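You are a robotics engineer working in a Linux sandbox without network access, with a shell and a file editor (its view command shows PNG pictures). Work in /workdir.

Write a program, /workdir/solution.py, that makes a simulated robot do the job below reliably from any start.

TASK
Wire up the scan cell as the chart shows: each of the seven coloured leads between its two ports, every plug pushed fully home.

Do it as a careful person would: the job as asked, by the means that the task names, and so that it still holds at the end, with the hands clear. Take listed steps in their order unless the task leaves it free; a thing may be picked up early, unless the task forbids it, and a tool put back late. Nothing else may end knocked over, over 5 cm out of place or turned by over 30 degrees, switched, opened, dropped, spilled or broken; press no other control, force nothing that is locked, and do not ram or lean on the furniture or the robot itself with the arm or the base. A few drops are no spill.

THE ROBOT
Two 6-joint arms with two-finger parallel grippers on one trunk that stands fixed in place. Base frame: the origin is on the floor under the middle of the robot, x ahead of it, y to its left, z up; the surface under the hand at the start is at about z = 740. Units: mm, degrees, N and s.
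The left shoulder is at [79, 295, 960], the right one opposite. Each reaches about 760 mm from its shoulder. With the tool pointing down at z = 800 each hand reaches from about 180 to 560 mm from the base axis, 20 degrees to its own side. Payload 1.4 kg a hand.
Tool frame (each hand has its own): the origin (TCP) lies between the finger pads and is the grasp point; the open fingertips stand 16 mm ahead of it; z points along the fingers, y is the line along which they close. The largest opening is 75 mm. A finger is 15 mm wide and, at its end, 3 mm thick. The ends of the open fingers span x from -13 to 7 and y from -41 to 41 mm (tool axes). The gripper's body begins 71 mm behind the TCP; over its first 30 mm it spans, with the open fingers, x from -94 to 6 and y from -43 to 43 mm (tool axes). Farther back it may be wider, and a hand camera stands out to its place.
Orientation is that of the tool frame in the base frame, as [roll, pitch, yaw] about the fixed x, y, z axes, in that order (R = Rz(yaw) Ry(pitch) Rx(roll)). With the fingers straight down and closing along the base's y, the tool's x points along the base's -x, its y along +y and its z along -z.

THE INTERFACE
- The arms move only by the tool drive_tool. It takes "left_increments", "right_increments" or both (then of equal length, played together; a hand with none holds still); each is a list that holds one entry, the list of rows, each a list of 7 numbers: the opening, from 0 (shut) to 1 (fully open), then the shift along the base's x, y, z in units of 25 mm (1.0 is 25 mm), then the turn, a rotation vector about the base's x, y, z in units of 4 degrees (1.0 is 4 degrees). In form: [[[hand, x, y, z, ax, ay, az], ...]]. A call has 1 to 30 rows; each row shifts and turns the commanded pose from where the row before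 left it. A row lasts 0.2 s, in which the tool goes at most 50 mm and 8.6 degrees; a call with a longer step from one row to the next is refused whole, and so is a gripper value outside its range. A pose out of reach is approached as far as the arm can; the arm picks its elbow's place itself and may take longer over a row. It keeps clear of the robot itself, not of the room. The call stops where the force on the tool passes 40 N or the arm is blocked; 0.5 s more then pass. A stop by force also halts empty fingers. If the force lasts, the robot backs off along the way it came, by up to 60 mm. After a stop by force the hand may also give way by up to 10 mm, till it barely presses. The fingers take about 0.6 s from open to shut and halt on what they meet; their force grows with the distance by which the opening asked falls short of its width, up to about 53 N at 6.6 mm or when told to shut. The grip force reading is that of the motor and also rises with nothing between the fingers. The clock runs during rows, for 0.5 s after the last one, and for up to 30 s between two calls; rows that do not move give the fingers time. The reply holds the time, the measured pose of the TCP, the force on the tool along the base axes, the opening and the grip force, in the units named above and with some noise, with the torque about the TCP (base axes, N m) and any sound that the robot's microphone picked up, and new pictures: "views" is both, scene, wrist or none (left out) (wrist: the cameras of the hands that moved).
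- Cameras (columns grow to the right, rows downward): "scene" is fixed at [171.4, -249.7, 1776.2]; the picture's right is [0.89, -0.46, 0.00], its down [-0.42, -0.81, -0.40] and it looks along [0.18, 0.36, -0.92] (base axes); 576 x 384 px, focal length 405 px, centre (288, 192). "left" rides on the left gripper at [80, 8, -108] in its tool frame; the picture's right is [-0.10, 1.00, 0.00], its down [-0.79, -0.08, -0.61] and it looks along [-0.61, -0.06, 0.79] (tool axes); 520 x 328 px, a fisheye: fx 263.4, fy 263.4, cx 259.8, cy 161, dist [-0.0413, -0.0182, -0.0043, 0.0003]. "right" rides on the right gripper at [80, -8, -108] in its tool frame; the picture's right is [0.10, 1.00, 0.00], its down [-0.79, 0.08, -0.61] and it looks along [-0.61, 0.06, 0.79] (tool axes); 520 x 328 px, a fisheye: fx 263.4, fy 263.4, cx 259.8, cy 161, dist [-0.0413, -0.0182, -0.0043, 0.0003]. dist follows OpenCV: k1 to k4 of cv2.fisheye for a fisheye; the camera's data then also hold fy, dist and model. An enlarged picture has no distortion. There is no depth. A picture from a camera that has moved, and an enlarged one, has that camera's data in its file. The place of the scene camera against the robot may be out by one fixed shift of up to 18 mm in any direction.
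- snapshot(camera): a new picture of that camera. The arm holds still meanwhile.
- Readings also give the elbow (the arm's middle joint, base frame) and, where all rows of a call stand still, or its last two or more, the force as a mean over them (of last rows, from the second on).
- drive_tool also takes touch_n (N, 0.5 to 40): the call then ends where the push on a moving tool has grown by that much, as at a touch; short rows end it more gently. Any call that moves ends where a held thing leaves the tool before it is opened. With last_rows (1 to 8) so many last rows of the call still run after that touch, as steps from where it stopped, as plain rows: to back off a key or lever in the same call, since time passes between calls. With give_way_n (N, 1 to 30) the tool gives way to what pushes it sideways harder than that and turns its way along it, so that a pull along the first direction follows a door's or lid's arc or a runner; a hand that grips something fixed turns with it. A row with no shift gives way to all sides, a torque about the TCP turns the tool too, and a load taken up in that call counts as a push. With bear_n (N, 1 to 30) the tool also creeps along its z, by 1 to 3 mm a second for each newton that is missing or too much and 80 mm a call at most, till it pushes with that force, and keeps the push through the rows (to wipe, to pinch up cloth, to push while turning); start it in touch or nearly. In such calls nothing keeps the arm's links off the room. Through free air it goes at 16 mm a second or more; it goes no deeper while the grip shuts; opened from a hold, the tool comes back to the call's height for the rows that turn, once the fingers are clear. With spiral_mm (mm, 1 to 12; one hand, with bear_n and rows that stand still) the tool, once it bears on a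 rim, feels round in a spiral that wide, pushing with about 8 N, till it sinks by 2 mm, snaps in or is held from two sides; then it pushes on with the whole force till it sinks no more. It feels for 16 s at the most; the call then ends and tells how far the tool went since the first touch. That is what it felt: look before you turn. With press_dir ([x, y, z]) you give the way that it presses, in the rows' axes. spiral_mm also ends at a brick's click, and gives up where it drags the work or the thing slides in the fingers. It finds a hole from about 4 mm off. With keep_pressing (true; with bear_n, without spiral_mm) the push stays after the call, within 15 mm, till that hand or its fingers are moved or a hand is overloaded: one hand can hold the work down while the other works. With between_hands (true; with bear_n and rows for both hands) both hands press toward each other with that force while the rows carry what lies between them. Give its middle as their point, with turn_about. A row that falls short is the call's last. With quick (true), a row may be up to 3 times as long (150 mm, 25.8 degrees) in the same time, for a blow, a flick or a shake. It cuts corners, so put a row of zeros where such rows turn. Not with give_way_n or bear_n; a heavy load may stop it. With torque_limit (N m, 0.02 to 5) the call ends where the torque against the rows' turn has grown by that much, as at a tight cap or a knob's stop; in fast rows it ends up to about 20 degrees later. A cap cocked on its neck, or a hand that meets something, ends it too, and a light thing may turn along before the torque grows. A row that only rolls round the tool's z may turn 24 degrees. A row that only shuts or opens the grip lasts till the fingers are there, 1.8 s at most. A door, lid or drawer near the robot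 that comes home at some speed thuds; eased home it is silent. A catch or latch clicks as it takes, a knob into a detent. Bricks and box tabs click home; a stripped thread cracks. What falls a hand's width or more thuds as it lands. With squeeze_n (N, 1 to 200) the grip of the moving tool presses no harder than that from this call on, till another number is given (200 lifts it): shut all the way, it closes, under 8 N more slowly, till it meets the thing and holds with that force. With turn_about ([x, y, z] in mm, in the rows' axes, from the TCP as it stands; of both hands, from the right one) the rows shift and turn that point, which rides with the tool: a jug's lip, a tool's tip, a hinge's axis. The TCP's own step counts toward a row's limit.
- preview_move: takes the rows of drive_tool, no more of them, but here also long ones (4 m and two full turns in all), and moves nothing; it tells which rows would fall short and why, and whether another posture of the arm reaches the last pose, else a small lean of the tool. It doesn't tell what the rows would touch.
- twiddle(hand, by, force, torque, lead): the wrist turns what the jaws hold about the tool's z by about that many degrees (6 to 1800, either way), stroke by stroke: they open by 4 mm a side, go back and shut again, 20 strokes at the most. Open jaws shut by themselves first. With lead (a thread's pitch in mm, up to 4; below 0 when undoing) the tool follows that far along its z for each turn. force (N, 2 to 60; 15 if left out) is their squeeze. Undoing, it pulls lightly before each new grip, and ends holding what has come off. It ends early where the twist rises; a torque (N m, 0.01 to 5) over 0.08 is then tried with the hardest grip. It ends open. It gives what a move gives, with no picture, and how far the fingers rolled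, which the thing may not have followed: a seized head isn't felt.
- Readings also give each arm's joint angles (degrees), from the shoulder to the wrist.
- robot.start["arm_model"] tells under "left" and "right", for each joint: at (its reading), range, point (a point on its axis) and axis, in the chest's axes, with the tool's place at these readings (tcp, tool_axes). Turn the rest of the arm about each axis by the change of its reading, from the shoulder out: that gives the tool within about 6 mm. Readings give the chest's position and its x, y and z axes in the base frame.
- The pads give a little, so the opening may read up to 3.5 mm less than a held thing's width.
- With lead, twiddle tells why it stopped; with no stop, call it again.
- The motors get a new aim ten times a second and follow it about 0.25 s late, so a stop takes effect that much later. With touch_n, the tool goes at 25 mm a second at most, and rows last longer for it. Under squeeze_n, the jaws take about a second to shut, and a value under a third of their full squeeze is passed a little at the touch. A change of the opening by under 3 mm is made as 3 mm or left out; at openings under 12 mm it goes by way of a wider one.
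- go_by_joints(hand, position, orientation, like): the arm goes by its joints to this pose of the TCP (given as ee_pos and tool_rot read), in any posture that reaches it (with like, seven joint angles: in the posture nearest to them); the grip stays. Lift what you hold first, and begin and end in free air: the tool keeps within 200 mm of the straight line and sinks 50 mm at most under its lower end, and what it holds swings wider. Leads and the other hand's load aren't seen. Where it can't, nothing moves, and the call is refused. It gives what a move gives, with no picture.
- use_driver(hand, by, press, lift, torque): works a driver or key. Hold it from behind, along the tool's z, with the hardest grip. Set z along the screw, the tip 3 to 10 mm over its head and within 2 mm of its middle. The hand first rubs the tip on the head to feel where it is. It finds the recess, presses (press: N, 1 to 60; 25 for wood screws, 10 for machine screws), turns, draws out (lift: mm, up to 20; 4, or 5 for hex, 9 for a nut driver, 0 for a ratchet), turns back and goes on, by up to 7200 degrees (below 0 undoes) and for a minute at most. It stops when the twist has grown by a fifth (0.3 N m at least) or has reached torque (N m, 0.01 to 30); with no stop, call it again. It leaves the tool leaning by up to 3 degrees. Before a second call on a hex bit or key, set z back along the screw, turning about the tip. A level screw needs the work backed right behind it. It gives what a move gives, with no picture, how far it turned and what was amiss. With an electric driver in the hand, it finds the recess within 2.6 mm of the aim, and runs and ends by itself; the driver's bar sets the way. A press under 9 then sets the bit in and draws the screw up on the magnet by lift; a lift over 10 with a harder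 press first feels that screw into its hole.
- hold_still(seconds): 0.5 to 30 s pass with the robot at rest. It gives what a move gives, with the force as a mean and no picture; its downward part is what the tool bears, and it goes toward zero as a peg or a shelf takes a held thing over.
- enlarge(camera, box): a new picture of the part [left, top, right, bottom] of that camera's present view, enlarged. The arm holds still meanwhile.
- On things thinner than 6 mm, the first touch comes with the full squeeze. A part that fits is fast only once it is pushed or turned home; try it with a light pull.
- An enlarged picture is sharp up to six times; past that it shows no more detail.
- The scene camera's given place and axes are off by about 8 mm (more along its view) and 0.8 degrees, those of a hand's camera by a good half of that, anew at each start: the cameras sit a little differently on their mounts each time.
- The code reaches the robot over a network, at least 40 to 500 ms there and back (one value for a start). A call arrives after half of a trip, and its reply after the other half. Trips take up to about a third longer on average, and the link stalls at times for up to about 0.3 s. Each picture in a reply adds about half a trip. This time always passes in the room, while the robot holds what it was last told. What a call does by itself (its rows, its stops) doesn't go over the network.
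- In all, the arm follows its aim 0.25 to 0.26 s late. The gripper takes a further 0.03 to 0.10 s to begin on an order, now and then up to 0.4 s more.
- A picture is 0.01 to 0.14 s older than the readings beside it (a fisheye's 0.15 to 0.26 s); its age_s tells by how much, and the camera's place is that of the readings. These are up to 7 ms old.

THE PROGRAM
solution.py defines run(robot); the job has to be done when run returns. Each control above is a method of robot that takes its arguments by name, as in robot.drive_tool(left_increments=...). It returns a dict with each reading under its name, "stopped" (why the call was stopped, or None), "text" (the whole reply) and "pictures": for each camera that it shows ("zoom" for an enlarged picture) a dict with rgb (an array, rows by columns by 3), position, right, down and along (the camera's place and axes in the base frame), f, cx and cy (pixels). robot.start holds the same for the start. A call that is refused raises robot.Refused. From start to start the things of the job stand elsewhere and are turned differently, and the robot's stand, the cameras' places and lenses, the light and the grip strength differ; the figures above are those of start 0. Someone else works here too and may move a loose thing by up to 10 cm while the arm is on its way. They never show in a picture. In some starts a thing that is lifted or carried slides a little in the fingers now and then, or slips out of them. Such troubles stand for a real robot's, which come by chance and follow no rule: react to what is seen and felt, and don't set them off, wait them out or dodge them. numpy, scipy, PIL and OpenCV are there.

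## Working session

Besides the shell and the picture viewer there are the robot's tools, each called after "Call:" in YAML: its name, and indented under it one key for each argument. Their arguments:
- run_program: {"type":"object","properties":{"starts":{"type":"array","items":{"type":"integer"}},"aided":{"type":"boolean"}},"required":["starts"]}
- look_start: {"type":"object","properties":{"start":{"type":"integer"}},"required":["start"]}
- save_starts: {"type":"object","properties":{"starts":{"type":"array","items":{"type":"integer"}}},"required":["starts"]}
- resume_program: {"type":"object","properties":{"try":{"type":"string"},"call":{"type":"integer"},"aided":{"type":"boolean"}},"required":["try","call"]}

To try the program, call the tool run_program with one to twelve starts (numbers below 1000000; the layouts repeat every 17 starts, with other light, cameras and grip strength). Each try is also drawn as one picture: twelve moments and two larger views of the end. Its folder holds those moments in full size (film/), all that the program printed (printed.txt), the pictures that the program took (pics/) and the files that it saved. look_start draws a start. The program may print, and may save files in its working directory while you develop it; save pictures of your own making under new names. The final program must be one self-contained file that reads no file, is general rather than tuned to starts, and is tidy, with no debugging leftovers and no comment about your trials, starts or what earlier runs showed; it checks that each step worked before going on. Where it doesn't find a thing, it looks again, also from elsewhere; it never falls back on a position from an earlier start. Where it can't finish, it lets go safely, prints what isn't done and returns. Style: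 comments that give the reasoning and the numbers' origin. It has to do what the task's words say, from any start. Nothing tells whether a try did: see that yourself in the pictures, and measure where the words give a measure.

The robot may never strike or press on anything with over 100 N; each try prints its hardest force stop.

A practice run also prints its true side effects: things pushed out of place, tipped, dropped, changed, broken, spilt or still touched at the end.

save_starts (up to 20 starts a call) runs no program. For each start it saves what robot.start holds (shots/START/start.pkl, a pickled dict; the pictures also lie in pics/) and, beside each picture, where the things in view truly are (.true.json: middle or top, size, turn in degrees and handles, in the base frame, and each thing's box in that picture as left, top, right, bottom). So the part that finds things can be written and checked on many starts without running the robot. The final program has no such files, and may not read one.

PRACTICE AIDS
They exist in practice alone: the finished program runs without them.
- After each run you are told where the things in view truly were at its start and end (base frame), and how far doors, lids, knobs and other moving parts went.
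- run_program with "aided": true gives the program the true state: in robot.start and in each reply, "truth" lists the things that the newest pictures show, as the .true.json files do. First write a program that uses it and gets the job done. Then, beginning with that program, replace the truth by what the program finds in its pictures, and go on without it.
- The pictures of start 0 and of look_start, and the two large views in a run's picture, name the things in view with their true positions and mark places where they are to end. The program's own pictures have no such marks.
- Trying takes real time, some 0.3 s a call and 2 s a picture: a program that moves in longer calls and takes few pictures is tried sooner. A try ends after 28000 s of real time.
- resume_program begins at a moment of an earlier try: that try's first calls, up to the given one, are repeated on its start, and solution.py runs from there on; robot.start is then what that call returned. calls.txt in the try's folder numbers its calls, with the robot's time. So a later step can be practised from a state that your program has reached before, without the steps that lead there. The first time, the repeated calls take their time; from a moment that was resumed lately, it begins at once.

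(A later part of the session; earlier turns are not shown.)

```bash
cd /workdir; cat src/30_view.py
```

```text
# ----------------------------------------------------------------- pictures

class Fit(NamedTuple):
    offset: np.ndarray   # the twist from the expected pose
    spread: np.ndarray   # its covariance
    match: float         # share of the shape's visible edge points that the picture has
    seen: int            # number of visible edge points


class Layer(NamedTuple):
    """Images of one lead."""
    sharp: np.ndarray    # it is darker than its surroundings, with true edges
    even: np.ndarray     # the same, alike in light and shade, but with edges 0.17 mm inward
    mask: np.ndarray     # 1 on it and 0 elsewhere


class Plug(NamedTuple):
    colour: str
    pose: np.ndarray
    score: float         # from 0 to 1: how well its outline and its colour match

    def hangs_in_port(self):
        return self.pose[0, 3] > -32 and self.pose[2, 3] > 26


def sample(image, pixels):
    """The image at an array of pixels with two leading axes."""
    if not pixels.size:
        return np.zeros(pixels.shape[:2])
    return cv2.remap(image, pixels.astype(np.float32), None, cv2.INTER_LINEAR,
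                     borderMode=cv2.BORDER_REPLICATE)


def blur(image, width):
    return cv2.GaussianBlur(image, (0, 0), width)


def variances(*deviations):
    return np.diag(np.square(deviations))


def ramp(value, zero, one):
    return np.clip((value - zero) / (one - zero), 0, 1)


class View:
    """A picture from a hand camera. Its attribute camera is the camera's pose."""

    def __init__(self, picture, camera, mount, opening):
        self.camera = camera
        self.focal = picture["f"]
        self.centre = np.array([picture["cx"], picture["cy"]]) - 0.5
        # The lightest quarter of any picture is white table or grey housing.
        rgb = blur(np.float32(picture["rgb"]), 0.8)
        least = rgb.min(2)
        white = np.median(rgb[least >= np.percentile(least, 75)], 0) + 1
        self.rgb = rgb * (white.mean() / white)
        self.chroma = self.rgb @ np.complex64(np.exp(2j * np.pi * np.arange(3) / 3))
        self.grey = self.rgb.mean(2)
        self.saturation = np.abs(self.chroma) / (3 * self.grey + 15)
        # The square root evens out the grain between light and shade.
        self.tone = np.sqrt(self.rgb + 4) / 4
        self.free = np.pad(np.ones(np.subtract(self.grey.shape, 6), np.uint8), 3)
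        self.layers = {}
        for hull in hand_hulls(opening):
            self.hide(apply(camera @ inv(mount), hull))

    def project(self, points):
        """Pixels of points in the camera's frame."""
        return points[..., :2] / np.maximum(points[..., 2:], 1) * self.focal + self.centre

    def pixels(self, points):
        """Pixels of points in the cell frame."""
        return self.project(apply(inv(self.camera), points))

    def hide(self, points):
        """Leave the convex hull of these points out of all further fits."""
        hull = cv2.convexHull(np.round(self.pixels(points)).astype(np.int32))
        cv2.fillConvexPoly(self.free, hull, 0)

    def without(self, poses, hull=PLUG_HULL):
        """A copy in which the plugs at these poses are hidden."""
        view = copy(self)
        view.free = self.free.copy()
        for T in poses:
            view.hide(apply(T, hull))
        return view

    def layer(self, colour):
        if colour not in self.layers:
            self.layers[colour] = (self.black_layer() if LEADS[colour].hue is None
                                   else self.hue_layer(LEADS[colour]))
        return self.layers[colour]

    def hue_layer(self, lead):
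        # Each pixel is taken as a mix of grey and the two nearest of the leads' hues. So
        # shadows and all the other leads count as nothing.
        gaps = np.radians([(other.hue - lead.hue) % 360 for other in LEADS.values()
                           if other.hue not in (None, lead.hue)])
        turned = self.chroma * np.complex64(np.exp(-1j * np.radians(lead.hue)))
        slant = np.float32(np.where(turned.imag > 0, np.tan(gaps.min()), np.tan(gaps.max())))
        amount = np.maximum(turned.real - turned.imag / slant, 0)
        return Layer(-amount / (8 * np.sqrt(cv2.blur(self.grey, (21, 21)) + 4)),
                     -amount / (5 * self.grey + 25) / lead.saturation,
                     ramp(self.saturation / lead.saturation, 0.35, 0.85)
                     * ramp(amount / (np.abs(self.chroma) + 0.1), 0.4, 0.6))

    def black_layer(self):
        # The hand's shadow is as dark as a black plug in the light, but wider than two
        # plugs side by side. Against its surroundings black has a third of the light.
        value = self.rgb.max(2)
        smooth, ground = blur(value, 1.5), np.zeros_like(value)
        for rows in np.array_split(np.arange(len(value)), 5):   # the table's scale changes with the row
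            ray = self.camera[:3, :3] @ (0, rows.mean() - self.centre[1], self.focal)
            size = max(int(-22 * ray[2] / self.camera[2, 3]), 5) * 2 + 1
            ground[rows] = cv2.morphologyEx(smooth, cv2.MORPH_CLOSE, np.ones((size, size)))[rows]
        return Layer(np.sqrt(value + 4) / 4, value / 150,
                     ramp(value / (ground + 1), 0.5, 0.3) * ramp(self.saturation, 0.18, 0.1))

    def cover(self, colour, points):
        """How surely each point shows the colour, from 0 to 1; NaN where it is hidden."""
        pixels = self.pixels(points)
        return np.where(sample(self.free, pixels), sample(self.layer(colour).mask, pixels), np.nan)

    def draw(self, shape, T):
        """The visible edge points of a shape at the pose T in the camera's frame: their
        places, pixels, normals toward the bright side, and whether that side is known."""
        table = shape(inv(T)[:3, 3])
        points = apply(T, table[:, :3])
        pixels = self.project(points)
        keep = (sample(self.free, pixels[None])[0] > 0) & (points[:, 2] > 20)
        table, points, pixels = table[keep], points[keep], pixels[keep]
        along, bright = (self.project(points + 0.1 * table[:, i:i + 3] @ T[:3, :3].T) - pixels
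                         for i in (3, 6))
        normals = unit(along)[:, ::-1] * (-1, 1)
        normals[np.sum(normals * bright, 1) < 0] *= -1
        return table[:, :3], pixels, normals, table[:, 6:].any(1)

    def search(self, image, shape, guesses, reach, coarse):
        """Slide each guessed pose over the picture by up to reach pixels, in steps of
        coarse, to where the edge directions agree most. Gives the poses, best first."""
        drawings = [(T, *self.draw(shape, T)) for T in guesses]
        drawings = [drawing for drawing in drawings if len(drawing[1]) >= 20]
        if not drawings:
            return []
        covered = np.vstack([drawing[2] for drawing in drawings])
        low = np.maximum(covered.min(0) - reach - 3 * coarse, 0).astype(int)
        high = (covered.max(0) + reach + 3 * coarse).astype(int)
        small = cv2.resize(image[low[1]:high[1], low[0]:high[0]], None, fx=1 / coarse,
                           fy=1 / coarse, interpolation=cv2.INTER_AREA)
        dy, dx = np.gradient(blur(small, 0.7))
        slope = np.hypot(dx, dy) + 1e-6
        way, strength = (dx + 1j * dy) / slope, slope / (slope + 0.04)
        steps = int(reach / coarse)
        size = [fft.next_fast_len(max(n, steps) + steps + 1) for n in small.shape]
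        # Squaring a direction makes it the same as its opposite.
        spectra = fft.fft2([strength * way, strength * way ** 2], size)
        found = []
        for T, places, pixels, normals, signed in drawings:
            u, v = np.round((pixels - low + 0.5) / coarse - 0.5).astype(int).T
            normal = normals @ (1, 1j)
            marks = np.zeros_like(spectra)
            np.add.at(marks, (1 - signed, v, u), np.where(signed, normal, normal ** 2))
            score = fft.ifft2(np.sum(spectra * fft.fft2(marks).conj(), 0)).real
            score = np.roll(score, (steps, steps), (0, 1))[:2 * steps + 1, :2 * steps + 1]
            best = np.unravel_index(score.argmax(), score.shape)
            depth = apply(T, places)[:, 2].mean()
            slide = (np.array(best[::-1]) - steps) * coarse / self.focal * depth
            found.append((score[best] / (len(places) + 20), shift(*slide) @ T))
        return [T for _, T in sorted(found, key=lambda item: -item[0])]

    def scale(self, T):
        """Pixels to the mm at a pose."""
        return self.focal / max((inv(self.camera) @ T)[2, 3], 60)

    def slide(self, image, guesses, reach):
        """The same as search for a plug, with poses in the cell frame and reach in mm."""
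        scale = self.scale(guesses[0])
        found = self.search(image, plug_shape, inv(self.camera) @ guesses, reach * scale,
                            int(0.7 * scale + 1))
        return [self.camera @ T for T in found]

    def raised(self, T, z):
        """The pose T, moved along its line of sight to the height z."""
        ray = (self.camera - T)[:3, 3]
        return shift(*ray * (z - T[2, 3]) / ray[2]) @ T


def nearest_edges(image, pixels, normals, signed, reach):
    """For each pixel, the way along its normal to the likeliest edge, and from 0 to 1
    how clear that edge is (the grain makes slopes of up to about 0.025)."""
    ways = np.arange(-np.ceil(reach) - 1.5, np.ceil(reach) + 2)
    lines = pixels[:, None] + normals[:, None] * ways[:, None]
    aside = 1.5 * (normals[:, ::-1] * (1, -1))[:, None]
    slope = np.diff(sum(sample(image, lines + k * aside) for k in (-1, 0, 1)) / 3)
    slope = np.where(signed[:, None], slope, np.abs(slope))
    before, here, after = slope[:, :-2], slope[:, 1:-1], slope[:, 2:]
    ways = ways[1:-2] + 0.5
    peak = np.maximum(here, 0) * (here >= before) * (here > after)
    best = np.argmax(peak / (peak + 0.05) * np.exp(-0.5 * (ways / reach) ** 2), 1)
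    before, here, after, peak = (a[np.arange(len(best)), best] for a in (before, here, after, peak))
    summit = 0.5 * (before - after) / np.minimum(before - 2 * here + after, -1e-9)
    return ways[best] + np.clip(summit, -0.5, 0.5), peak ** 2 / (peak ** 2 + 0.025 ** 2)


def refine(sights, shape, prior, offset):
    """Pull a shape onto the nearest edges in one or more pictures. A sight consists of a view,
    its image, place(offset), which gives the shape's pose in the camera's frame, and the reach
    in pixels for each round. prior is the covariance of offset about zero."""
    # A seventh unknown is how far the light bleeds into the dark: about half a pixel.
    firmness = inv(block_diag(prior, 0.5 ** 2))
    for stage in range(len(sights[0][3])):
        rows = []
        for view, image, place, reaches in sights:
            places, pixels, normals, signed = view.draw(shape, place(offset))
            varied = [view.project(apply(place(offset + step), places)) for step in 0.01 * np.eye(6)]
            rows.append(np.column_stack([
                np.sum((varied - pixels) * normals, 2).T / 0.01, signed,
                *nearest_edges(image, pixels, normals, signed, reaches[stage]),
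                np.full(len(places), reaches[stage])]))
        rows = np.vstack(rows)
        if len(rows) < 20:
            return Fit(offset, prior, 0.0, 0)
        slope, (gap, trust, reach) = rows[:, :7], rows[:, 7:].T
        step = np.zeros(7)
        for _ in range(5):
            # Far edges belong to something else. Neighbours share their errors, so
            # each counts as uncertain by the whole reach.
            miss = gap - slope @ step
            weight = trust / (1 + (miss / (0.4 * reach)) ** 2) ** 2 / reach ** 2
            spread = inv(slope.T * weight @ slope + firmness)
            step = spread @ (slope.T * weight @ gap - firmness[:, :6] @ offset)
        offset = offset + step[:6]
    match = np.mean(trust * (np.abs(gap - slope @ step) < 0.7 * reach))
    return Fit(offset, spread[:6, :6], match, len(rows))


def occupied(views, colour, points):
    """From 0 to 1, whether a lead is at each point: all cameras that see it show so."""
    return np.nan_to_num(np.fmin.reduce([view.cover(colour, points) for view in views]))


def shows(views, colour, T, points=PLUG_CORE):
    """From 0 to 1, whether a plug at this pose would have the colour."""
    cover = np.array([view.cover(colour, apply(T, points)[None]) for view in views])
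    return np.nansum(cover) / max(np.isfinite(cover).sum(), 1)


def fit_plug(views, colour, guesses, prior):
    """The plug that best matches the pictures near one of the guessed poses. prior is the
    covariance of its shift and turn from there."""
    plugs = [Plug(colour, np.eye(4), 0.0)]
    for guess in guesses:
        sights = [(view, view.layer(colour).sharp, lambda x, T=inv(view.camera) @ guess: T @ twist(x),
                   np.maximum(1.5, view.scale(guess) * np.array([3, 2, 1.4, 1, 0.6, 0.4])))
                  for view in views if shows([view], colour, guess) > 0]
        if sights:
            fit = refine(sights, plug_shape, prior, np.zeros(6))
            T = guess @ twist(fit.offset)
            # The body looks the same from both ends: only the cable tells them apart.
            score = (fit.match * min(1, fit.seen / 60) * min(1, shows(views, colour, T) + 0.2)
                     * (0.6 + 0.4 * ramp(shows(views, colour, T, PLUG_TAIL), 0.2, 0.7)))
            plugs.append(Plug(colour, T, score - 0.003 * fit.offset @ inv(prior) @ fit.offset))
    return max(plugs, key=lambda plug: plug.score)


def locate(views, view, colour, guesses, reach, height=8):
    """The plug that one of the views shows up to reach mm from a guessed pose, and likely
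    at about that height."""
    found = view.slide(view.layer(colour).sharp, guesses, reach)[:3]
    lying = fit_plug(views, colour, [flat(view.raised(T, BODY[2])) @ shift(z=BODY[2]) for T in found],
                     variances(5, 5, 0.5, 1, 1, 10))
    if lying.score > 0.8:
        return lying
    # It may rest on other leads, or its cable may have rolled it over.
    starts = [view.raised(T, z) @ turn(z=yaw) @ turn(y=pitch) for T in found for yaw in (0, 180)
              for z in (8, 12, 17, 23, 31) for pitch in (0, -18, 18)]
    starts.sort(key=lambda T: -shows(views, colour, T, np.vstack([PLUG_CORE, PLUG_TAIL])))
    tilted = fit_plug(views, colour, [T @ turn(x=roll) for T in starts[:4] for roll in (0, 45, 90, -45)],
                      variances(5, 5, 5, 20, 10, 10))
    doubt = 0.05 + 0.008 * abs(tilted.pose[2, 3] - height)   # the freer fit always matches better
    sunk = apply(tilted.pose, PLUG_CORNERS)[:, 2].min() < -4
    return tilted if tilted.score - doubt > lying.score and not sunk else lying


def fit_held(view, colour, expected, roll):
    """The plug between the fingers, which may have slid or tipped from the expected pose.
    roll is a further turn about its axis, which the result leaves out."""
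    layer = view.layer(colour)
    votes = np.float32(np.where(layer.mask > 0, 1, -1) * view.free)
    whole = copy(view)
    whole.free = np.ones_like(view.free)   # the fingers lie behind it

    def area(T):
        # Edges alone could mistake its rear face, which is lit differently, for all of it.
        hull = cv2.convexHull(np.round(view.pixels(apply(T @ roll, PLUG_CORNERS))).astype(np.int32))
        inside = cv2.fillConvexPoly(np.zeros_like(view.free), hull, 1)
        return cv2.mean(votes, inside)[0] * cv2.countNonZero(inside) / (300 * view.scale(expected) ** 2)

    def fitted(guess, prior):
        T = inv(view.camera) @ guess
        fit = refine([(whole, layer.even, lambda x: T @ twist(x) @ roll, (6, 4, 3, 2, 2, 2))],
                     lambda eye: plug_shape(eye, 0.35), prior, np.zeros(6))
        T = guess @ twist(fit.offset)
        return Plug(colour, T, np.sqrt(fit.match) * area(T))

    kept = fitted(expected, variances(1.2, 1, 1, 1.5, 1.5, 1.5))
    slides = sorted(grid(range(-12, 13, 3), 0, range(-4, 5)), key=norm)
    guesses = [max((kept.pose @ shift(*way) @ turn(y=pitch) for way in slides),
                   key=lambda T: area(T) - 3e-4 * np.sum((T - expected)[:3, 3] ** 2))
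               for pitch in range(-20, 21, 4)]
    slid = max((fitted(T, variances(8, 2, 4, 1.5, 4, 1.5)) for T in sorted(guesses, key=area)[-3:]),
               key=lambda plug: plug.score)
    # Where it was gripped is known better than one picture can tell.
    return slid if slid.score > 1.12 * kept.score else kept


def find_plug(views, colour):
    """The likeliest plug of a colour, anywhere on the table."""
    xs, ys = range(-350, -2), range(-620, 520)
    plane = grid(xs, ys, BODY[2]).reshape(len(xs), len(ys), 3)
    best = Plug(colour, np.eye(4), 0.0)
    for view in views:
        # A body is 16 mm wide; a cable has 4, and two side by side have 8. Gaps of a cable's
        # width count half, as one may lie across the body.
        mask = np.uint8(view.cover(colour, plane) > 0.5)
        closed = cv2.morphologyEx(mask, cv2.MORPH_CLOSE, np.ones((7, 7)))
        depth = sum(cv2.distanceTransform(m, cv2.DIST_L2, 5) for m in (mask, closed)) / 2
        depth[cv2.dilate(depth, np.ones((41, 41))) > 21] = 0   # a device or the floor
        if colour == "black":   # the shadows under seated plugs look alike, but have no cable
            parts = cv2.connectedComponents(cv2.dilate(mask * (plane[..., 0] < -20), np.ones((9, 9))))[1]
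            depth *= np.isin(parts, parts[(plane[..., 0] < -75) & (mask > 0)])
        points, depth = plane[depth > 4.8], depth[depth > 4.8]
        for _ in range(4):
            if best.score > 0.75 or not depth.any():
                break
            middle = points[depth.argmax()]
            depth *= norm(points - middle, axis=1) > 16
            guesses = [shift(*middle) @ turn(z=yaw) for yaw in range(0, 360, 15)]
            best = max(best, locate(views, view, colour, guesses, 16), key=lambda plug: plug.score)
    return best
```

```bash
cd /workdir; mkdir -p old/src_v7; cp src/* old/src_v7/; df -h . | tail -1; ls; du -sh tries 2>/dev/null
```

```text
/dev/vda        252G  4.8G   77G   6% /
__pycache__
build.sh
dev
old
pics
runs
shots
solution.py
src
start0
tmp
```

Call:
run_program:
  starts: [21,22,27,30,32,33,20,29]

```text
start 21: the program ran to its end; ended at 845 s after 421 calls; force stops 0; side effects: none; picture: runs/020_start21/film.png
truly, at the start (base frame, mm): blue lead middle [289.0, 269.0, 743.0]; blue plug middle [419.0, 300.0, 746.0], turned -79.0 degrees; blue plug middle [415.0, 283.0, 746.0], turned -78.0 degrees; yellow lead middle [327.0, -46.0, 743.0]; yellow plug middle [455.0, -11.0, 746.0], turned -84.0 degrees; yellow plug middle [459.0, -53.0, 746.0], turned -84.0 degrees; green lead middle [349.0, 460.0, 743.0]; green plug middle [479.0, 434.0, 746.0], turned -111.0 degrees; green plug middle [464.0, 394.0, 746.0], turned -111.0 degrees; orange lead middle [376.0, 212.0, 743.0]; orange plug middle [506.0, 229.0, 746.0], turned -87.0 degrees; orange plug middle [507.0, 187.0, 746.0], turned -93.0 degrees; purple lead middle [344.0, -287.0, 743.0]; purple plug middle [474.0, -284.0, 746.0], turned -98.0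 degrees; purple plug middle [468.0, -326.0, 746.0], turned -98.0 degrees; red lead middle [363.0, 92.0, 743.0]
truly, at the end (base frame, mm): blue lead middle [428.0, 314.0, 756.0]; blue plug middle [544.0, 426.0, 772.0], turned -90.0 degrees; blue plug middle [545.0, 195.0, 772.0], turned -90.0 degrees; yellow lead middle [451.0, 270.0, 764.0]; yellow plug middle [545.0, 155.0, 772.0], turned -91.0 degrees; yellow plug middle [545.0, 384.0, 772.0], turned -90.0 degrees; green lead middle [422.0, 197.0, 754.0]; green plug middle [545.0, 290.0, 772.0], turned -90.0 degrees; green plug middle [545.0, 115.0, 772.0], turned -90.0 degrees; orange lead middle [422.0, -5.0, 754.0]; orange plug middle [545.0, 75.0, 772.0], turned -90.0 degrees; orange plug middle [545.0, -95.0, 772.0], turned -90.0 degrees; purple lead middle [428.0, -72.0, 751.0]; purple plug middle [542.0, 35.0, 772.0], turned -90.0 degrees; purple plug middle [542.0, -179.0, 772.0], turned -90.0 degrees; red lead middle [440.0, -151.0, 754.0]

start 22: the program ran to its end; ended at 892 s after 433 calls; force stops 0; side effects: none; picture: runs/020_start22/film.png
truly, at the start (base frame, mm): blue lead middle [345.0, 201.0, 743.0]; blue plug middle [477.0, 211.0, 746.0], turned -95.0 degrees; blue plug middle [474.0, 169.0, 746.0], turned -95.0 degrees; yellow lead middle [381.0, -147.0, 743.0]; yellow plug middle [512.0, -130.0, 746.0], turned -92.0 degrees; yellow plug middle [511.0, -172.0, 746.0], turned -92.0 degrees; green lead middle [342.0, 273.0, 743.0]; green plug middle [470.0, 309.0, 746.0], turned -84.0 degrees; green plug middle [474.0, 267.0, 746.0], turned -84.0 degrees; orange lead middle [363.0, 113.0, 743.0]; orange plug middle [494.0, 130.0, 746.0], turned -92.0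 degrees; orange plug middle [493.0, 88.0, 746.0], turned -92.0 degrees; purple lead middle [371.0, -344.0, 743.0]; purple plug middle [500.0, -336.0, 746.0], turned -96.0 degrees; purple plug middle [496.0, -378.0, 746.0], turned -96.0 degrees; red lead middle [342.0, -23.0, 743.0]
truly, at the end (base frame, mm): blue lead middle [430.0, 260.0, 753.0]; blue plug middle [545.0, 376.0, 772.0], turned -90.0 degrees; blue plug middle [545.0, 145.0, 772.0], turned -90.0 degrees; yellow lead middle [521.0, 220.0, 769.0]; yellow plug middle [545.0, 105.0, 772.0], turned -90.0 degrees; yellow plug middle [545.0, 334.0, 772.0], turned -10.0 degrees; green lead middle [421.0, 149.0, 754.0]; green plug middle [545.0, 240.0, 772.0], turned -89.0 degrees; green plug middle [545.0, 65.0, 772.0], turned -90.0 degrees; orange lead middle [421.0, -64.0, 755.0]; orange plug middle [545.0, 25.0, 772.0], turned -90.0 degrees; orange plug middle [545.0, -145.0, 772.0], turned -90.0 degrees; purple lead middle [449.0, -120.0, 752.0]; purple plug middle [542.0, -15.0, 772.0], turned -90.0 degrees; purple plug middle [542.0, -229.0, 772.0], turned -90.0 degrees; red lead middle [453.0, -202.0, 761.0]

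start 27: the program ran to its end; ended at 795 s after 389 calls; force stops 0; side effects: none; picture: runs/020_start27/film.png
truly, at the start (base frame, mm): blue lead middle [323.0, 151.0, 743.0]; blue plug middle [435.0, 221.0, 746.0], turned -67.0 degrees; blue plug middle [451.0, 182.0, 746.0], turned -67.0 degrees; yellow lead middle [347.0, -223.0, 743.0]; yellow plug middle [452.0, -142.0, 746.0], turned -62.0 degrees; yellow plug middle [472.0, -179.0, 746.0], turned -62.0 degrees; green lead middle [377.0, 289.0, 743.0]; green plug middle [500.0, 338.0, 746.0], turned -78.0 degrees; green plug middle [509.0, 297.0, 746.0], turned -78.0 degrees; orange lead middle [358.0, 34.0, 743.0]; orange plug middle [487.0, 59.0, 746.0], turned -88.0 degrees; orange plug middle [489.0, 17.0, 746.0], turned -88.0 degrees; purple lead middle [364.0, -423.0, 743.0]; purple plug middle [492.0, -402.0, 746.0], turned -90.0 degrees; purple plug middle [492.0, -444.0, 746.0], turned -90.0 degrees; red lead middle [330.0, -144.0, 743.0]
truly, at the end (base frame, mm): blue lead middle [428.0, 195.0, 759.0]; blue plug middle [544.0, 325.0, 772.0], turned -87.0 degrees; blue plug middle [543.0, 95.0, 772.0], turned -91.0 degrees; yellow lead middle [430.0, 167.0, 754.0]; yellow plug middle [545.0, 284.0, 772.0], turned -90.0 degrees; yellow plug middle [545.0, 55.0, 772.0], turned -90.0 degrees; green lead middle [421.0, 106.0, 757.0]; green plug middle [545.0, 190.0, 772.0], turned -90.0 degrees; green plug middle [545.0, 15.0, 772.0], turned -90.0 degrees; orange lead middle [421.0, -112.0, 754.0]; orange plug middle [545.0, -25.0, 772.0], turned -90.0 degrees; orange plug middle [545.0, -195.0, 772.0], turned -90.0 degrees; purple lead middle [448.0, -170.0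, 753.0]; purple plug middle [542.0, -65.0, 772.0], turned -90.0 degrees; purple plug middle [542.0, -279.0, 772.0], turned -90.0 degrees; red lead middle [440.0, -251.0, 755.0]

start 30: the program ran to its end; ended at 1748 s after 796 calls; force stops 0; side effects: none; picture: runs/020_start30/film.png
truly, at the start (base frame, mm): blue lead middle [379.0, 333.0, 744.0]; blue plug middle [509.0, 298.0, 746.0], turned -117.0 degrees; blue plug middle [483.0, 253.0, 746.0], turned -113.0 degrees; yellow lead middle [328.0, -66.0, 743.0]; yellow plug middle [459.0, -47.0, 746.0], turned -91.0 degrees; yellow plug middle [458.0, -89.0, 746.0], turned -91.0 degrees; green lead middle [334.0, 313.0, 743.0]; green plug middle [438.0, 398.0, 747.0], turned -60.0 degrees; green plug middle [456.0, 361.0, 747.0], turned -59.0 degrees; orange lead middle [292.0, 131.0, 743.0]; orange plug middle [430.0, 148.0, 746.0], turned -84.0 degrees; orange plug middle [413.0, 113.0, 746.0], turned -82.0 degrees; purple lead middle [376.0, -279.0, 743.0]; purple plug middle [498.0, -321.0, 746.0], turned -118.0 degrees; purple plug middle [478.0, -358.0, 746.0], turned -118.0 degrees; red lead middle [348.0, 52.0, 743.0]
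truly, at the end (base frame, mm): blue lead middle [326.0, 295.0, 747.0]; blue plug middle [452.0, 277.0, 749.0], turned -73.0 degrees; blue plug middle [379.0, 168.0, 746.0], turned -151.0 degrees; yellow lead middle [313.0, 274.0, 748.0]; yellow plug middle [384.0, 395.0, 746.0], turned -50.0 degrees; yellow plug middle [466.0, 244.0, 746.0], turned -99.0 degrees; green lead middle [281.0, 220.0, 744.0]; green plug middle [350.0, 384.0, 747.0], turned -41.0 degrees; green plug middle [416.0, 104.0, 748.0], turned -115.0 degrees; orange lead middle [323.0, -23.0, 743.0]; orange plug middle [482.0, 27.0, 746.0], turned -81.0 degrees; orange plug middle [410.0, -90.0, 746.0], turned -80.0 degrees; purple lead middle [426.0, -72.0, 756.0]; purple plug middle [542.0, 35.0, 772.0], turned -90.0 degrees; purple plug middle [542.0, -179.0, 772.0], turned -90.0 degrees; red lead middle [443.0, -150.0, 754.0]
Not done: no blue plug in LINE SENSOR DATA
Not done: no yellow plug in LINE SENSOR SYNC
Not done: no green plug in LIGHT GATE OUT
Not done: no blue plug in SCAN CONTROLLER DATA
Not done: no yellow plug in SCAN CONTROLLER SYNC
Not done: no green plug in SCAN CONTROLLER GATE
Not done: no orange plug in SCAN CONTROLLER LAMP
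Not done: no orange plug in SIGNAL LAMP IN

start 32: the program ran to its end; ended at 802 s after 399 calls; force stops 0; side effects: none; picture: runs/020_start32/film.png
truly, at the start (base frame, mm): blue lead middle [348.0, 297.0, 743.0]; blue plug middle [482.0, 310.0, 746.0], turned -103.0 degrees; blue plug middle [472.0, 269.0, 746.0], turned -103.0 degrees; yellow lead middle [306.0, -43.0, 743.0]; yellow plug middle [437.0, -23.0, 746.0], turned -90.0 degrees; yellow plug middle [436.0, -65.0, 746.0], turned -90.0 degrees; green lead middle [260.0, 424.0, 742.0]; green plug middle [379.0, 365.0, 746.0], turned -126.0 degrees; green plug middle [354.0, 331.0, 746.0], turned -126.0 degrees; orange lead middle [346.0, 184.0, 743.0]; orange plug middle [478.0, 186.0, 746.0], turned -98.0 degrees; orange plug middle [472.0, 145.0, 746.0], turned -98.0 degrees; purple lead middle [332.0, -334.0, 743.0]; purple plug middle [439.0, -260.0, 746.0], turned -65.0 degrees; purple plug middle [457.0, -298.0, 746.0], turned -65.0 degrees; red lead middle [322.0, 65.0, 743.0]
truly, at the end (base frame, mm): blue lead middle [432.0, 314.0, 752.0]; blue plug middle [545.0, 426.0, 772.0], turned -90.0 degrees; blue plug middle [543.0, 196.0, 771.0], turned -93.0 degrees; yellow lead middle [441.0, 253.0, 764.0]; yellow plug middle [544.0, 155.0, 772.0], turned -90.0 degrees; yellow plug middle [544.0, 384.0, 772.0], turned -90.0 degrees; green lead middle [421.0, 209.0, 757.0]; green plug middle [545.0, 290.0, 772.0], turned -90.0 degrees; green plug middle [545.0, 115.0, 772.0], turned -90.0 degrees; orange lead middle [421.0, -9.0, 755.0]; orange plug middle [545.0, 75.0, 772.0], turned -90.0 degrees; orange plug middle [545.0, -95.0, 772.0], turned -91.0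 degrees; purple lead middle [428.0, -71.0, 751.0]; purple plug middle [543.0, 35.0, 772.0], turned -90.0 degrees; purple plug middle [542.0, -179.0, 772.0], turned -90.0 degrees; red lead middle [452.0, -152.0, 761.0]

start 33: the program ran to its end; ended at 1045 s after 531 calls; force stops 1, the hardest at 40 N; side effects: none; picture: runs/020_start33/film.png
truly, at the start (base frame, mm): blue lead middle [317.0, 242.0, 743.0]; blue plug middle [447.0, 266.0, 746.0], turned -89.0 degrees; blue plug middle [448.0, 224.0, 746.0], turned -89.0 degrees; yellow lead middle [383.0, -125.0, 743.0]; yellow plug middle [515.0, -115.0, 746.0], turned -95.0 degrees; yellow plug middle [512.0, -157.0, 746.0], turned -95.0 degrees; green lead middle [335.0, 342.0, 743.0]; green plug middle [461.0, 382.0, 746.0], turned -81.0 degrees; green plug middle [467.0, 340.0, 746.0], turned -81.0 degrees; orange lead middle [336.0, 120.0, 743.0]; orange plug middle [466.0, 144.0, 746.0], turned -89.0 degrees; orange plug middle [467.0, 102.0, 746.0], turned -89.0 degrees; purple lead middle [271.0, -306.0, 743.0]; purple plug middle [397.0, -275.0, 746.0], turned -86.0 degrees; purple plug middle [401.0, -317.0, 746.0], turned -86.0 degrees; red lead middle [382.0, 48.0, 743.0]
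truly, at the end (base frame, mm): blue lead middle [429.0, 261.0, 754.0]; blue plug middle [545.0, 376.0, 772.0], turned -90.0 degrees; blue plug middle [544.0, 145.0, 772.0], turned -90.0 degrees; yellow lead middle [463.0, 224.0, 763.0]; yellow plug middle [545.0, 105.0, 772.0], turned 90.0 degrees; yellow plug middle [545.0, 334.0, 772.0], turned -90.0 degrees; green lead middle [421.0, 150.0, 754.0]; green plug middle [545.0, 240.0, 772.0], turned -89.0 degrees; green plug middle [545.0, 65.0, 772.0], turned -90.0 degrees; orange lead middle [421.0, -67.0, 757.0]; orange plug middle [545.0, 25.0, 772.0], turned -90.0 degrees; orange plug middle [545.0, -145.0, 772.0], turned -90.0 degrees; purple lead middle [426.0, -119.0, 756.0]; purple plug middle [543.0, -15.0, 772.0], turned -90.0 degrees; purple plug middle [542.0, -229.0, 772.0], turned -90.0 degrees; red lead middle [458.0, -199.0, 764.0]

start 20: the program ran to its end; ended at 1061 s after 542 calls; force stops 0; side effects: none; picture: runs/020_start20/film.png
truly, at the start (base frame, mm): blue lead middle [374.0, 143.0, 743.0]; blue plug middle [471.0, 233.0, 746.0], turned -56.0 degrees; blue plug middle [494.0, 198.0, 746.0], turned -57.0 degrees; yellow lead middle [356.0, -42.0, 743.0]; yellow plug middle [478.0, -101.0, 746.0], turned -126.0 degrees; yellow plug middle [449.0, -132.0, 746.0], turned -119.0 degrees; green lead middle [317.0, 315.0, 743.0]; green plug middle [448.0, 338.0, 746.0], turned -89.0 degrees; green plug middle [449.0, 296.0, 746.0], turned -89.0 degrees; orange lead middle [301.0, 84.0, 744.0]; orange plug middle [428.0, 111.0, 747.0], turned -88.0 degrees; orange plug middle [434.0, 69.0, 746.0], turned -88.0 degrees; purple lead middle [294.0, -296.0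, 743.0]; purple plug middle [424.0, -333.0, 746.0], turned -110.0 degrees; purple plug middle [397.0, -363.0, 746.0], turned -108.0 degrees; red lead middle [342.0, -17.0, 745.0]
truly, at the end (base frame, mm): blue lead middle [429.0, 261.0, 754.0]; blue plug middle [545.0, 376.0, 772.0], turned -90.0 degrees; blue plug middle [545.0, 145.0, 772.0], turned -90.0 degrees; yellow lead middle [446.0, 190.0, 765.0]; yellow plug middle [545.0, 105.0, 772.0], turned -90.0 degrees; yellow plug middle [545.0, 334.0, 772.0], turned -90.0 degrees; green lead middle [421.0, 149.0, 755.0]; green plug middle [545.0, 240.0, 772.0], turned -90.0 degrees; green plug middle [545.0, 65.0, 772.0], turned -90.0 degrees; orange lead middle [421.0, -63.0, 754.0]; orange plug middle [545.0, 25.0, 772.0], turned -91.0 degrees; orange plug middle [545.0, -145.0, 772.0], turned -90.0 degrees; purple lead middle [429.0, -134.0, 756.0]; purple plug middle [542.0, -15.0, 772.0], turned -89.0 degrees; purple plug middle [540.0, -230.0, 771.0], turned -88.0 degrees; red lead middle [454.0, -188.0, 759.0]

start 29: the program ran to its end; ended at 811 s after 403 calls; force stops 0; side effects: none; picture: runs/020_start29/film.png
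truly, at the start (base frame, mm): blue lead middle [300.0, 189.0, 743.0]; blue plug middle [431.0, 172.0, 746.0], turned -106.0 degrees; blue plug middle [419.0, 132.0, 746.0], turned -106.0 degrees; yellow lead middle [315.0, -116.0, 744.0]; yellow plug middle [436.0, -161.0, 746.0], turned -118.0 degrees; yellow plug middle [422.0, -197.0, 746.0], turned -122.0 degrees; green lead middle [368.0, 257.0, 743.0]; green plug middle [494.0, 299.0, 746.0], turned -81.0 degrees; green plug middle [501.0, 258.0, 746.0], turned -81.0 degrees; orange lead middle [304.0, 13.0, 743.0]; orange plug middle [418.0, 79.0, 746.0], turned -67.0 degrees; orange plug middle [434.0, 40.0, 746.0], turned -70.0 degrees; purple lead middle [307.0, -397.0, 743.0]; purple plug middle [437.0, -392.0, 746.0], turned -97.0 degrees; purple plug middle [432.0, -434.0, 746.0], turned -97.0 degrees; red lead middle [319.0, -53.0, 743.0]
truly, at the end (base frame, mm): blue lead middle [429.0, 213.0, 754.0]; blue plug middle [545.0, 326.0, 772.0], turned -90.0 degrees; blue plug middle [545.0, 95.0, 772.0], turned -90.0 degrees; yellow lead middle [428.0, 169.0, 755.0]; yellow plug middle [545.0, 284.0, 772.0], turned -90.0 degrees; yellow plug middle [545.0, 55.0, 772.0], turned -90.0 degrees; green lead middle [421.0, 105.0, 756.0]; green plug middle [545.0, 190.0, 772.0], turned -90.0 degrees; green plug middle [545.0, 15.0, 772.0], turned -90.0 degrees; orange lead middle [421.0, -115.0, 757.0]; orange plug middle [545.0, -25.0, 772.0], turned -90.0 degrees; orange plug middle [545.0, -195.0, 772.0], turned -90.0 degrees; purple lead middle [429.0, -172.0, 750.0]; purple plug middle [542.0, -65.0, 772.0], turned -90.0 degrees; purple plug middle [542.0, -279.0, 772.0], turned -90.0 degrees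; red lead middle [477.0, -258.0, 759.0]
```

```bash
cd /workdir; cd dev; bash b2.sh 020_start30 | sed 's/ | !blocked//g' | cut -c1-260
```

```text
0@16 s0+14 | CLEAR gre -121,302,30  | to [-90 382 25]
1@39 s0+14 | blu -50,203,-26 LSD | D l | held 0.30 [-0 0 -0 -0 0 0] 0.24 | ASIDE [-45 45 0] 0.00
2@61 s0+14 | blu -101,214,-43 SCD | D l | LIFT [-234 297 2] [-130 210] -1.00 | held 0.30 [-0 -0 -0 -0 0 0] 0.32 | ASIDE [30 45 0] 0.00
3@88 s0+14 | blu -150,187,-2 LSD | D l | pick True 12.00 | ASIDE [15 -75 0] -52.00
4@109 s0+14 | blu -90,186,-19 SCD | D l | held 0.28 [-0 -0 -0 -0 0 0] 0.28 | ASIDE [-15 45 0] 0.00
5@130 s0+14 | CLEAR blu -122,139,-27  | to [-170 89 -25]
6@149 s0+14 | yel -101,-142,-0 SCS | D l | held 0.34 [-8 0 4 -0 4 -0] 0.46 | ASIDE [30 75 0] 0.00
7@171 s0+14 | yel -78,129,7 LSS | D l | held 0.45 [-12 -0 5 0 6 0] 0.88 | ASIDE [-60 0 0] 0.00
8@194 s0+14 | CLEAR bla -117,-309,-16  | to [-170 -318 -22]
9@210 s0+14 | red -88,-99,-17 PSA | D r | OK
10@231 s1+13 | red -99,-100,62 SCP | D r | OK
11@253 s2+12 | ora -146,17,7 SLI | D r | OK
12@276 s3+11 | ora -125,40,57 SCL | D l | held 0.35 [-0 0 -0 -0 -0 -0] 0.22 | ASIDE [30 -45 0] 0.00
13@298 s3+11 | ora -70,-66,16 SCL | D l | held 0.34 [0 -0 0 -0 -0 -0] 0.18 | ASIDE [15 -45 0] 0.00
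14@320 s3+11 | ora -76,-49,27 SCL | D l | held 0.33 [-0 -0 -0 -0 0 0] 0.29 | ASIDE [30 -45 0] 0.00
15@343 s3+11 | ora -74,-63,16 SCL | D l | held 0.34 [-4 1 4 -0 3 0] 0.29 | ASIDE [30 30 0] 0.00
16@365 s3+11 | RESTART | ora -15,-190,0 SLI | D r | hold 32 -24 9.60 4.23 0 32 | !pop | LIFT [-143 -183 2] [-130 -80] -1.00 | OK
17@394 s3+11 | ora -141,-126,32 SCL | D l | held 0.37 [0 -0 0 -0 -0 0] 0.29 | ASIDE [30 -45 0] 0.00
18@416 s3+11 | ora -81,-68,3 SCL | D l | held 0.46 [-11 -0 5 -0 7 0] 1.00 | ASIDE [45 -45 0] 0.00
19@438 s3+11 | ora -61,-68,1 SCL | D l | held 0.35 [0 0 0 -0 -0 0] 0.27 | ASIDE [30 30 0] 0.00
20@459 s3+11 | ora -75,8,25 SCL | D l | held 0.40 [-0 -0 -0 -0 0 0] 0.29 | ASIDE [30 -45 0] 0.00
21@480 s3+11 | RESTART | ora -15,-190,0 SCL | RELAY right 32 0 [-170 -180 0] | hold 32 -24 10.12 4.75 0 32 | !pop
22@501 s2+12 | pur -59,-416,-28 SCS | D r | LIFT [-125 -380 2] [-205 -170] 1.00 | OK
23@527 s3+11 | pur -224,-168,-60 RSU | D r | snag 0.86 0.06 | OK
24@550 s4+10 | bla -129,-296,-26 PSB | D r | hold 32 16 5.03 0.46 0 32 | pick False 31.50
25@562 s4+10 | bla -124,-294,-24 PSB | D r | hold 32 24 6.42 0.00 0 32 | OK
26@585 s5+9 | bla -86,-332,7 RSP | D r | OK
27@606 s6+8 | gre -115,316,-4 LGO | D l | held 0.40 [-7 0 3 0 5 -0] 0.68 | ASIDE [-60 -15 0] 0.00
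28@628 s6+8 | gre -167,174,-12 SCG | D l | held 0.36 [0 -0 0 -0 -0 0] 0.16 | ASIDE [-45 -30 0] 0.00
29@652 s6+8 | gre -159,-20,-32 SCG | D l | pick True 12.00 | held 0.24 [-9 -0 3 -0 10 0] 1.00 | ASIDE [-75 15 0] 0.00
30@673 s6+8 | gre -178,33,-12 SCG | D l | pick True 12.00 | held 0.27 [-0 -1 4 0 0 0] 0.43 | ASIDE [-45 0 0] 0.00
31@695 s6+8 | yel -165,263,52 LSS | D l | hold 32 0 5.63 0.66 0 32 | LIFT [-245 118 3] [-130 149] 1.00 | held 0.39 [0 -0 0 -0 -0 -0] 0.10 | ASIDE [-45 45 0] 0.00
32@721 s6+8 | yel -144,154,-61 SCS | D l | held 0.30 [-0 0 -0 0 0 -0] 0.27 | ASIDE [-60 -90 0] 0.00
33@742 s6+8 | blu -109,223,-22 LSD | D l | pick True 12.00 | ASIDE [15 45 0] -52.00 | !46 N blocked | !! the left forearm leant on something, up to 5 N
34@761 s6+8 | yel -166,-31,-68 SCS | D l | pick True 12.00 | held 0.26 [-5 -0 3 -0 4 -0] 1.00 | ASIDE [15 90 0] 0.00
35@784 s6+8 | blu -42,227,45 SCD | D l | TOW l 3.46 [-97 197 8] [-90 -15 0] | cpu 206.77
```

```bash
cd /workdir; for s in 20 32 27 21; do echo == $s; grep verify runs/020_start$s/out.txt | cut -c1-100; done
```

```text
== 20
525 verify blue 0.98 [ 0.5  0.0  0.0 -0.1  1.2 -0.0]
525 verify yellow 0.96 [ 0.1 -0.3  0.0 -4.6  0.7 -0.3]
527 verify green 0.95 [ 0.7 -0.2  0.0  1.2  0.9  0.4]
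529 verify blue 0.98 [ 0.5 -0.0  0.0 -0.3  0.9  0.1]
529 verify yellow 0.99 [-0.2  0.1  0.0 -4.7  1.0 -0.2]
531 verify green 0.97 [ 0.1  0.0  0.1 -0.0  1.2  0.1]
531 verify orange 0.93 [-0.2  0.6  0.0  0.8 -0.8  0.1]
534 verify red 0.99 [ 0.5  0.1  0.0  1.0  1.3 -0.1]
534 verify purple 0.91 [ 0.5  0.2 -0.0  2.2  0.6  0.8]
536 verify orange 0.97 [ 0.1 -0.1  0.0 -1.4  0.4 -0.4]
538 verify black 0.90 [ 0.3  0.0 -0.1 -0.5  0.1 -0.2]
538 verify purple 0.94 [-1.9 -0.9 -0.0  0.8 -0.5  2.1]
540 verify black 0.99 [ 0.1  0.0 -0.1 -0.8  0.3 -0.4]
540 verify red 0.97 [-0.1  0.1 -0.0 -1.2  0.4 -0.1]
== 32
385 verify green 0.94 [ 1.0 -0.1  0.0  0.5  1.4  0.0]
387 verify yellow 0.93 [ -0.7  -0.3   0.0 -24.7  -0.1   0.7]
387 verify blue 0.95 [-1.1  1.1 -0.0  1.8  1.1 -2.9]
389 verify orange 0.88 [0.9 0.0 0.0 4.1 0.7 0.6]
389 verify green 0.96 [ 0.6 -0.0  0.0  1.2  1.3  0.1]
391 verify purple 0.94 [ 1.2 -0.4  0.1  0.2  0.8  0.6]
391 verify red 0.95 [ 0.3 -0.0  0.3  0.5  0.6  1.1]
394 verify orange 0.93 [ 0.1  0.3  0.1 -0.0  0.6 -0.4]
396 verify black 0.95 [ 0.4 -0.1 -0.1 -1.1 -0.2  0.0]
396 verify purple 0.89 [ 0.4  0.2 -0.0  4.3  0.7  0.3]
398 verify red 0.97 [ 0.3  0.2 -0.0  3.5  0.4  0.3]
398 verify black 0.99 [ 0.2 -0.2 -0.1 -1.3  0.2 -0.1]
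== 27
372 verify yellow 0.98 [ 0.4 -0.1  0.0  0.2  0.7  0.1]
372 verify blue 0.95 [-0.1 -1.3 -0.0 -1.4  1.0  3.2]
374 verify green 0.98 [ 0.1 -0.1  0.0  1.2  0.8  0.1]
376 verify blue 0.97 [-0.5  0.3 -0.0  0.3  0.5 -0.7]
376 verify yellow 0.98 [ 0.3  0.1  0.0 -0.7  0.5 -0.4]
379 verify orange 0.99 [-0.0  0.2  0.1  0.5  0.5 -0.3]
379 verify green 0.91 [ 0.4  0.2  0.0 -0.3  0.5 -0.1]
381 verify red 0.99 [ 0.1  0.2  0.0  0.3 -0.2 -0.4]
381 verify purple 0.95 [-0.1  0.5  0.1  1.4 -0.3 -0.1]
383 verify orange 0.98 [ 0.0 -0.0  0.0 -0.5 -0.3 -0.2]
385 verify purple 0.98 [0.5 0.1 0.1 0.8 0.2 0.2]
385 verify black 0.94 [ 0.3 -0.1 -0.1 -1.5 -0.4 -0.3]
387 verify black 0.99 [ 0.0 -0.1 -0.1 -0.3  0.1  0.0]
387 verify red 0.92 [ 0.2  0.1 -0.0  1.2  0.4  0.2]
== 21
405 verify yellow 0.92 [ 0.5 -0.1  0.0 -1.6  1.6 -0.2]
405 verify blue 0.98 [ 0.4 -0.1  0.0 -0.6  0.8 -0.0]
407 verify green 0.98 [ 0.1 -0.0 -0.0  0.6  0.0  0.2]
409 verify blue 0.98 [ 0.2 -0.0  0.0 -0.7  0.5 -0.0]
409 verify yellow 0.93 [ 0.1  0.2 -0.0 -0.3  0.1 -0.5]
411 verify orange 0.97 [ 0.1  0.3  0.0  3.6 -0.3  0.3]
411 verify green 0.97 [ 0.1  0.3  0.0  0.1  0.7 -0.1]
413 verify red 0.99 [-0.0  0.1  0.0  1.1 -0.3  0.2]
413 verify purple 0.95 [0.2 0.2 0.1 0.4 1.0 0.5]
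416 verify orange 0.97 [ 0.1 -0.1  0.0 -0.8 -0.3 -0.6]
418 verify purple 0.91 [ 0.6  0.2  0.0  2.9 -0.0  0.6]
418 verify black 0.93 [ 0.5 -0.2 -0.0 -2.6 -0.8 -0.2]
420 verify black 0.95 [ 0.3 -0.3 -0.1 -2.6  0.6 -0.1]
420 verify red 0.95 [ 0.1 -0.0 -0.0  2.5  0.6  0.6]
```

```bash
cd /workdir; head -60 runs/020_start30/out.txt | cut -c1-170; cat dev/ms.py
```

```text
2    fingers left True 0.54 168 [-0.1 -0.9 -1.5  0.1 -0.1 -0.4]
4      row left True 0.63 3264 tip moved [-11.6 -82.7   2.0] [1.1 4.8 0.5]
5      row left True 0.94 1103 tip moved [0.2 0.4 0.1] [ 0.0  0.0 -0.0]
8    fingers right True 0.71 168 [ 2.1 -5.9  3.9  0.2  0.1  0.2]
10      row right True 0.67 3679 tip moved [  2.7 -90.0   8.5] [ 0.2 -3.6  1.7]
11      row right True 0.92 1424 tip moved [-0.4 -0.0 -0.7] [ 0.0 -0.2  0.0]
13      row left True 0.64 3731 tip moved [ 0.4 -0.5  2.3] [-0.6  0.1  0.1]
14      row left True 0.92 1051 tip moved [-0.1  0.1 -0.1] [ 0.0 -0.0  0.0]
15      row right True 0.71 3981 tip moved [ 3.5  3.9 -0.4] [ 0.3 -0.6  0.1]
16      row right True 0.87 1290 tip moved [-0.3  0.1 -0.2] [-0.0 -0.1  0.0]
16 SURVEY 0 blu(-50,203,-26;9) blu(-76,158,-23;10) yel(-102,-184,-0;10) yel(-101,-142,-0;9) gre(-104,265,30;8) gre(-121,302,30;8) ora(-146,17,8;10) ora(-130,53,6;10) pur(
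16 order blu yel red pur ora gre bla
16 CLEAR green [-121.4  302.1    0.0    0.0    0.0   29.6]
16    to [-90.0 382.1  25.0]
19      row left True 0.87 484 tip moved [-2.0 -7.4 -1.8] [-0.9  0.4 -0.4]
19    inspect 0.79 [-2.2  1.1  9.7 -0.8  4.6  0.2]
19    hold 32 8 1.65 0.38 0 32
20    leg [-1.6  1.4 -0.2  0.5  0.4  1.1] [-0.2 -0.5  2.1]
21    leg [ 1.7  1.5  1.3  0.2 -0.6  0.5] [-0.1 -0.8  1.4]
22    leg [ 2.6  1.3 -0.3 -0.0 -0.5 -0.1] [ 1.0 -0.9  4.0]
23    fix [ 2.3  1.1  1.2  0.1 -0.8 -0.1] [1.4 0.2 3.4]
24    fix [ 1.9  1.0  1.0  0.3 -1.3 -0.2] [1.6 1.3 3.0]
25    fix [ 1.8  0.7  0.8  0.6 -1.7 -0.3] [1.2 1.0 4.5]
26    gentle 15.80
29    snag 0.56 0.00
29    pick True 15.00
36      row left True 0.64 3760 tip moved [0.3 0.7 0.5] [ 0.0 -0.0  0.1]
37      row left True 0.93 1082 tip moved [-0.2  0.0  0.0] [ 0.0 -0.0  0.0]
38      row right True 0.69 3791 tip moved [0.4 1.4 0.3] [ 0.2 -0.2  0.3]
39      row right True 0.88 1247 tip moved [-0.4  0.1  0.0] [-0.0 -0.0 -0.0]
39 SURVEY 0 blu(-50,203,-26;9) blu(-78,159,-28;10) yel(-102,-184,-0;10) yel(-101,-142,-0;9) gre(-100,265,37;9) gre(-88,377,30;10) ora(-146,17,8;10) ora(-130,53,6;10) pur(
39 order blu yel pur bla red ora gre
39 CHOSE blue [-50.3 203.4   0.0   0.0   0.0 -26.0] ('LINE SENSOR', 'DATA')
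39 DIRECT left 32 0 True
42      row left True 0.80 1262 tip moved [2.3 7.6 0.2] [ 0.4 -0.7  0.3]
42    inspect 0.88 [-0.2 -0.0  6.4  0.6  0.2  0.1]
42    hold 32 0 0.47 0.00 0 32
43    leg [-0.7 -0.5 -0.4  0.1  0.4 -0.8] [0.1 0.2 1.1]
44    leg [-0.6 -1.9  0.9 -0.2  0.0 -0.4] [-4.3  1.3 11.8]
45    gentle 15.50
47    pick True 15.00
50    held 0.30 [-0.4  0.2 -0.7 -0.0  0.2  0.0] 0.24
50    ASIDE [-45.0  45.0   0.0] 0.00
58      row left True 0.64 3744 tip moved [0.3 0.0 0.2] [-0.1 -0.0  0.1]
59      row left True 0.93 1088 tip moved [ 0.1  0.1 -0.1] [-0.0 -0.0  0.0]
60      row right True 0.69 3807 tip moved [0.4 0.8 0.1] [ 0.1 -0.1  0.2]
61      row right True 0.89 1249 tip moved [-0.2  0.0 -0.0] [-0.0 -0.0 -0.0]
61 SURVEY 0 blu(-101,214,-43;9) blu(-122,401,-5;8) yel(-102,-184,-0;10) yel(-101,-142,-0;9) gre(-127,365,35;10) gre(-107,310,10;10) ora(-146,17,7;10) ora(-130,53,6;10) pu
61 order blu yel pur bla red ora gre
61 CHOSE blue [-101.4  213.5    0.0    0.0    0.0  -42.6] ('SCAN CONTROLLER', 'DATA')
61 DIRECT left 32 0 True
64      row left True 0.71 1071 tip moved [2.8 4.2 0.1] [ 0.2 -0.5  0.2]
64    inspect 0.95 [-0.4 -0.3  6.6  0.6  0.2 -0.2]
64    hold 32 0 0.47 0.00 0 32
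65    leg [-1.9 -0.0 -0.4 -0.1  0.4 -0.6] [-1.3  0.8  1.2]
66    leg [-0.0 -0.1  1.2 -0.2 -0.1 -0.1] [-2.5  2.1  7.3]
67    fix [-0.0 -0.5  1.8 -0.3 -0.1  0.0] [-3.7  1.6 12.3]
68    gentle 15.50
70    pick True 15.00
70    LIFT [-234.8  297.7    2.7] [-130.0  210.0] -1.00
# ms.py cols scale run:n,on,.. ... : pictures of several runs
from show import *
ims=[];names=[]
for a in sys.argv[3:]:
    run,_,ks=a.partition(':'); P=pictures(load(run))
    for k in ks.split(','):
        o=k[0]=='o'; k=k.lstrip('o')
        for n in [n for n in P if int(k.split('-')[0])<=n<=int(k.split('-')[-1])]:
            p=P[n]; names.append('%s:%d'%(run[9:],n))
            ims.append(cv2.resize((overlay(p) if o else np.uint8(255*(p['pic']['rgb'][...,::-1]/255)**0.7))[::-1,::-1].copy(),(520,520)))
mont(ims,int(sys.argv[1]),'/workdir/tmp/a.png',float(sys.argv[2]),names)
```

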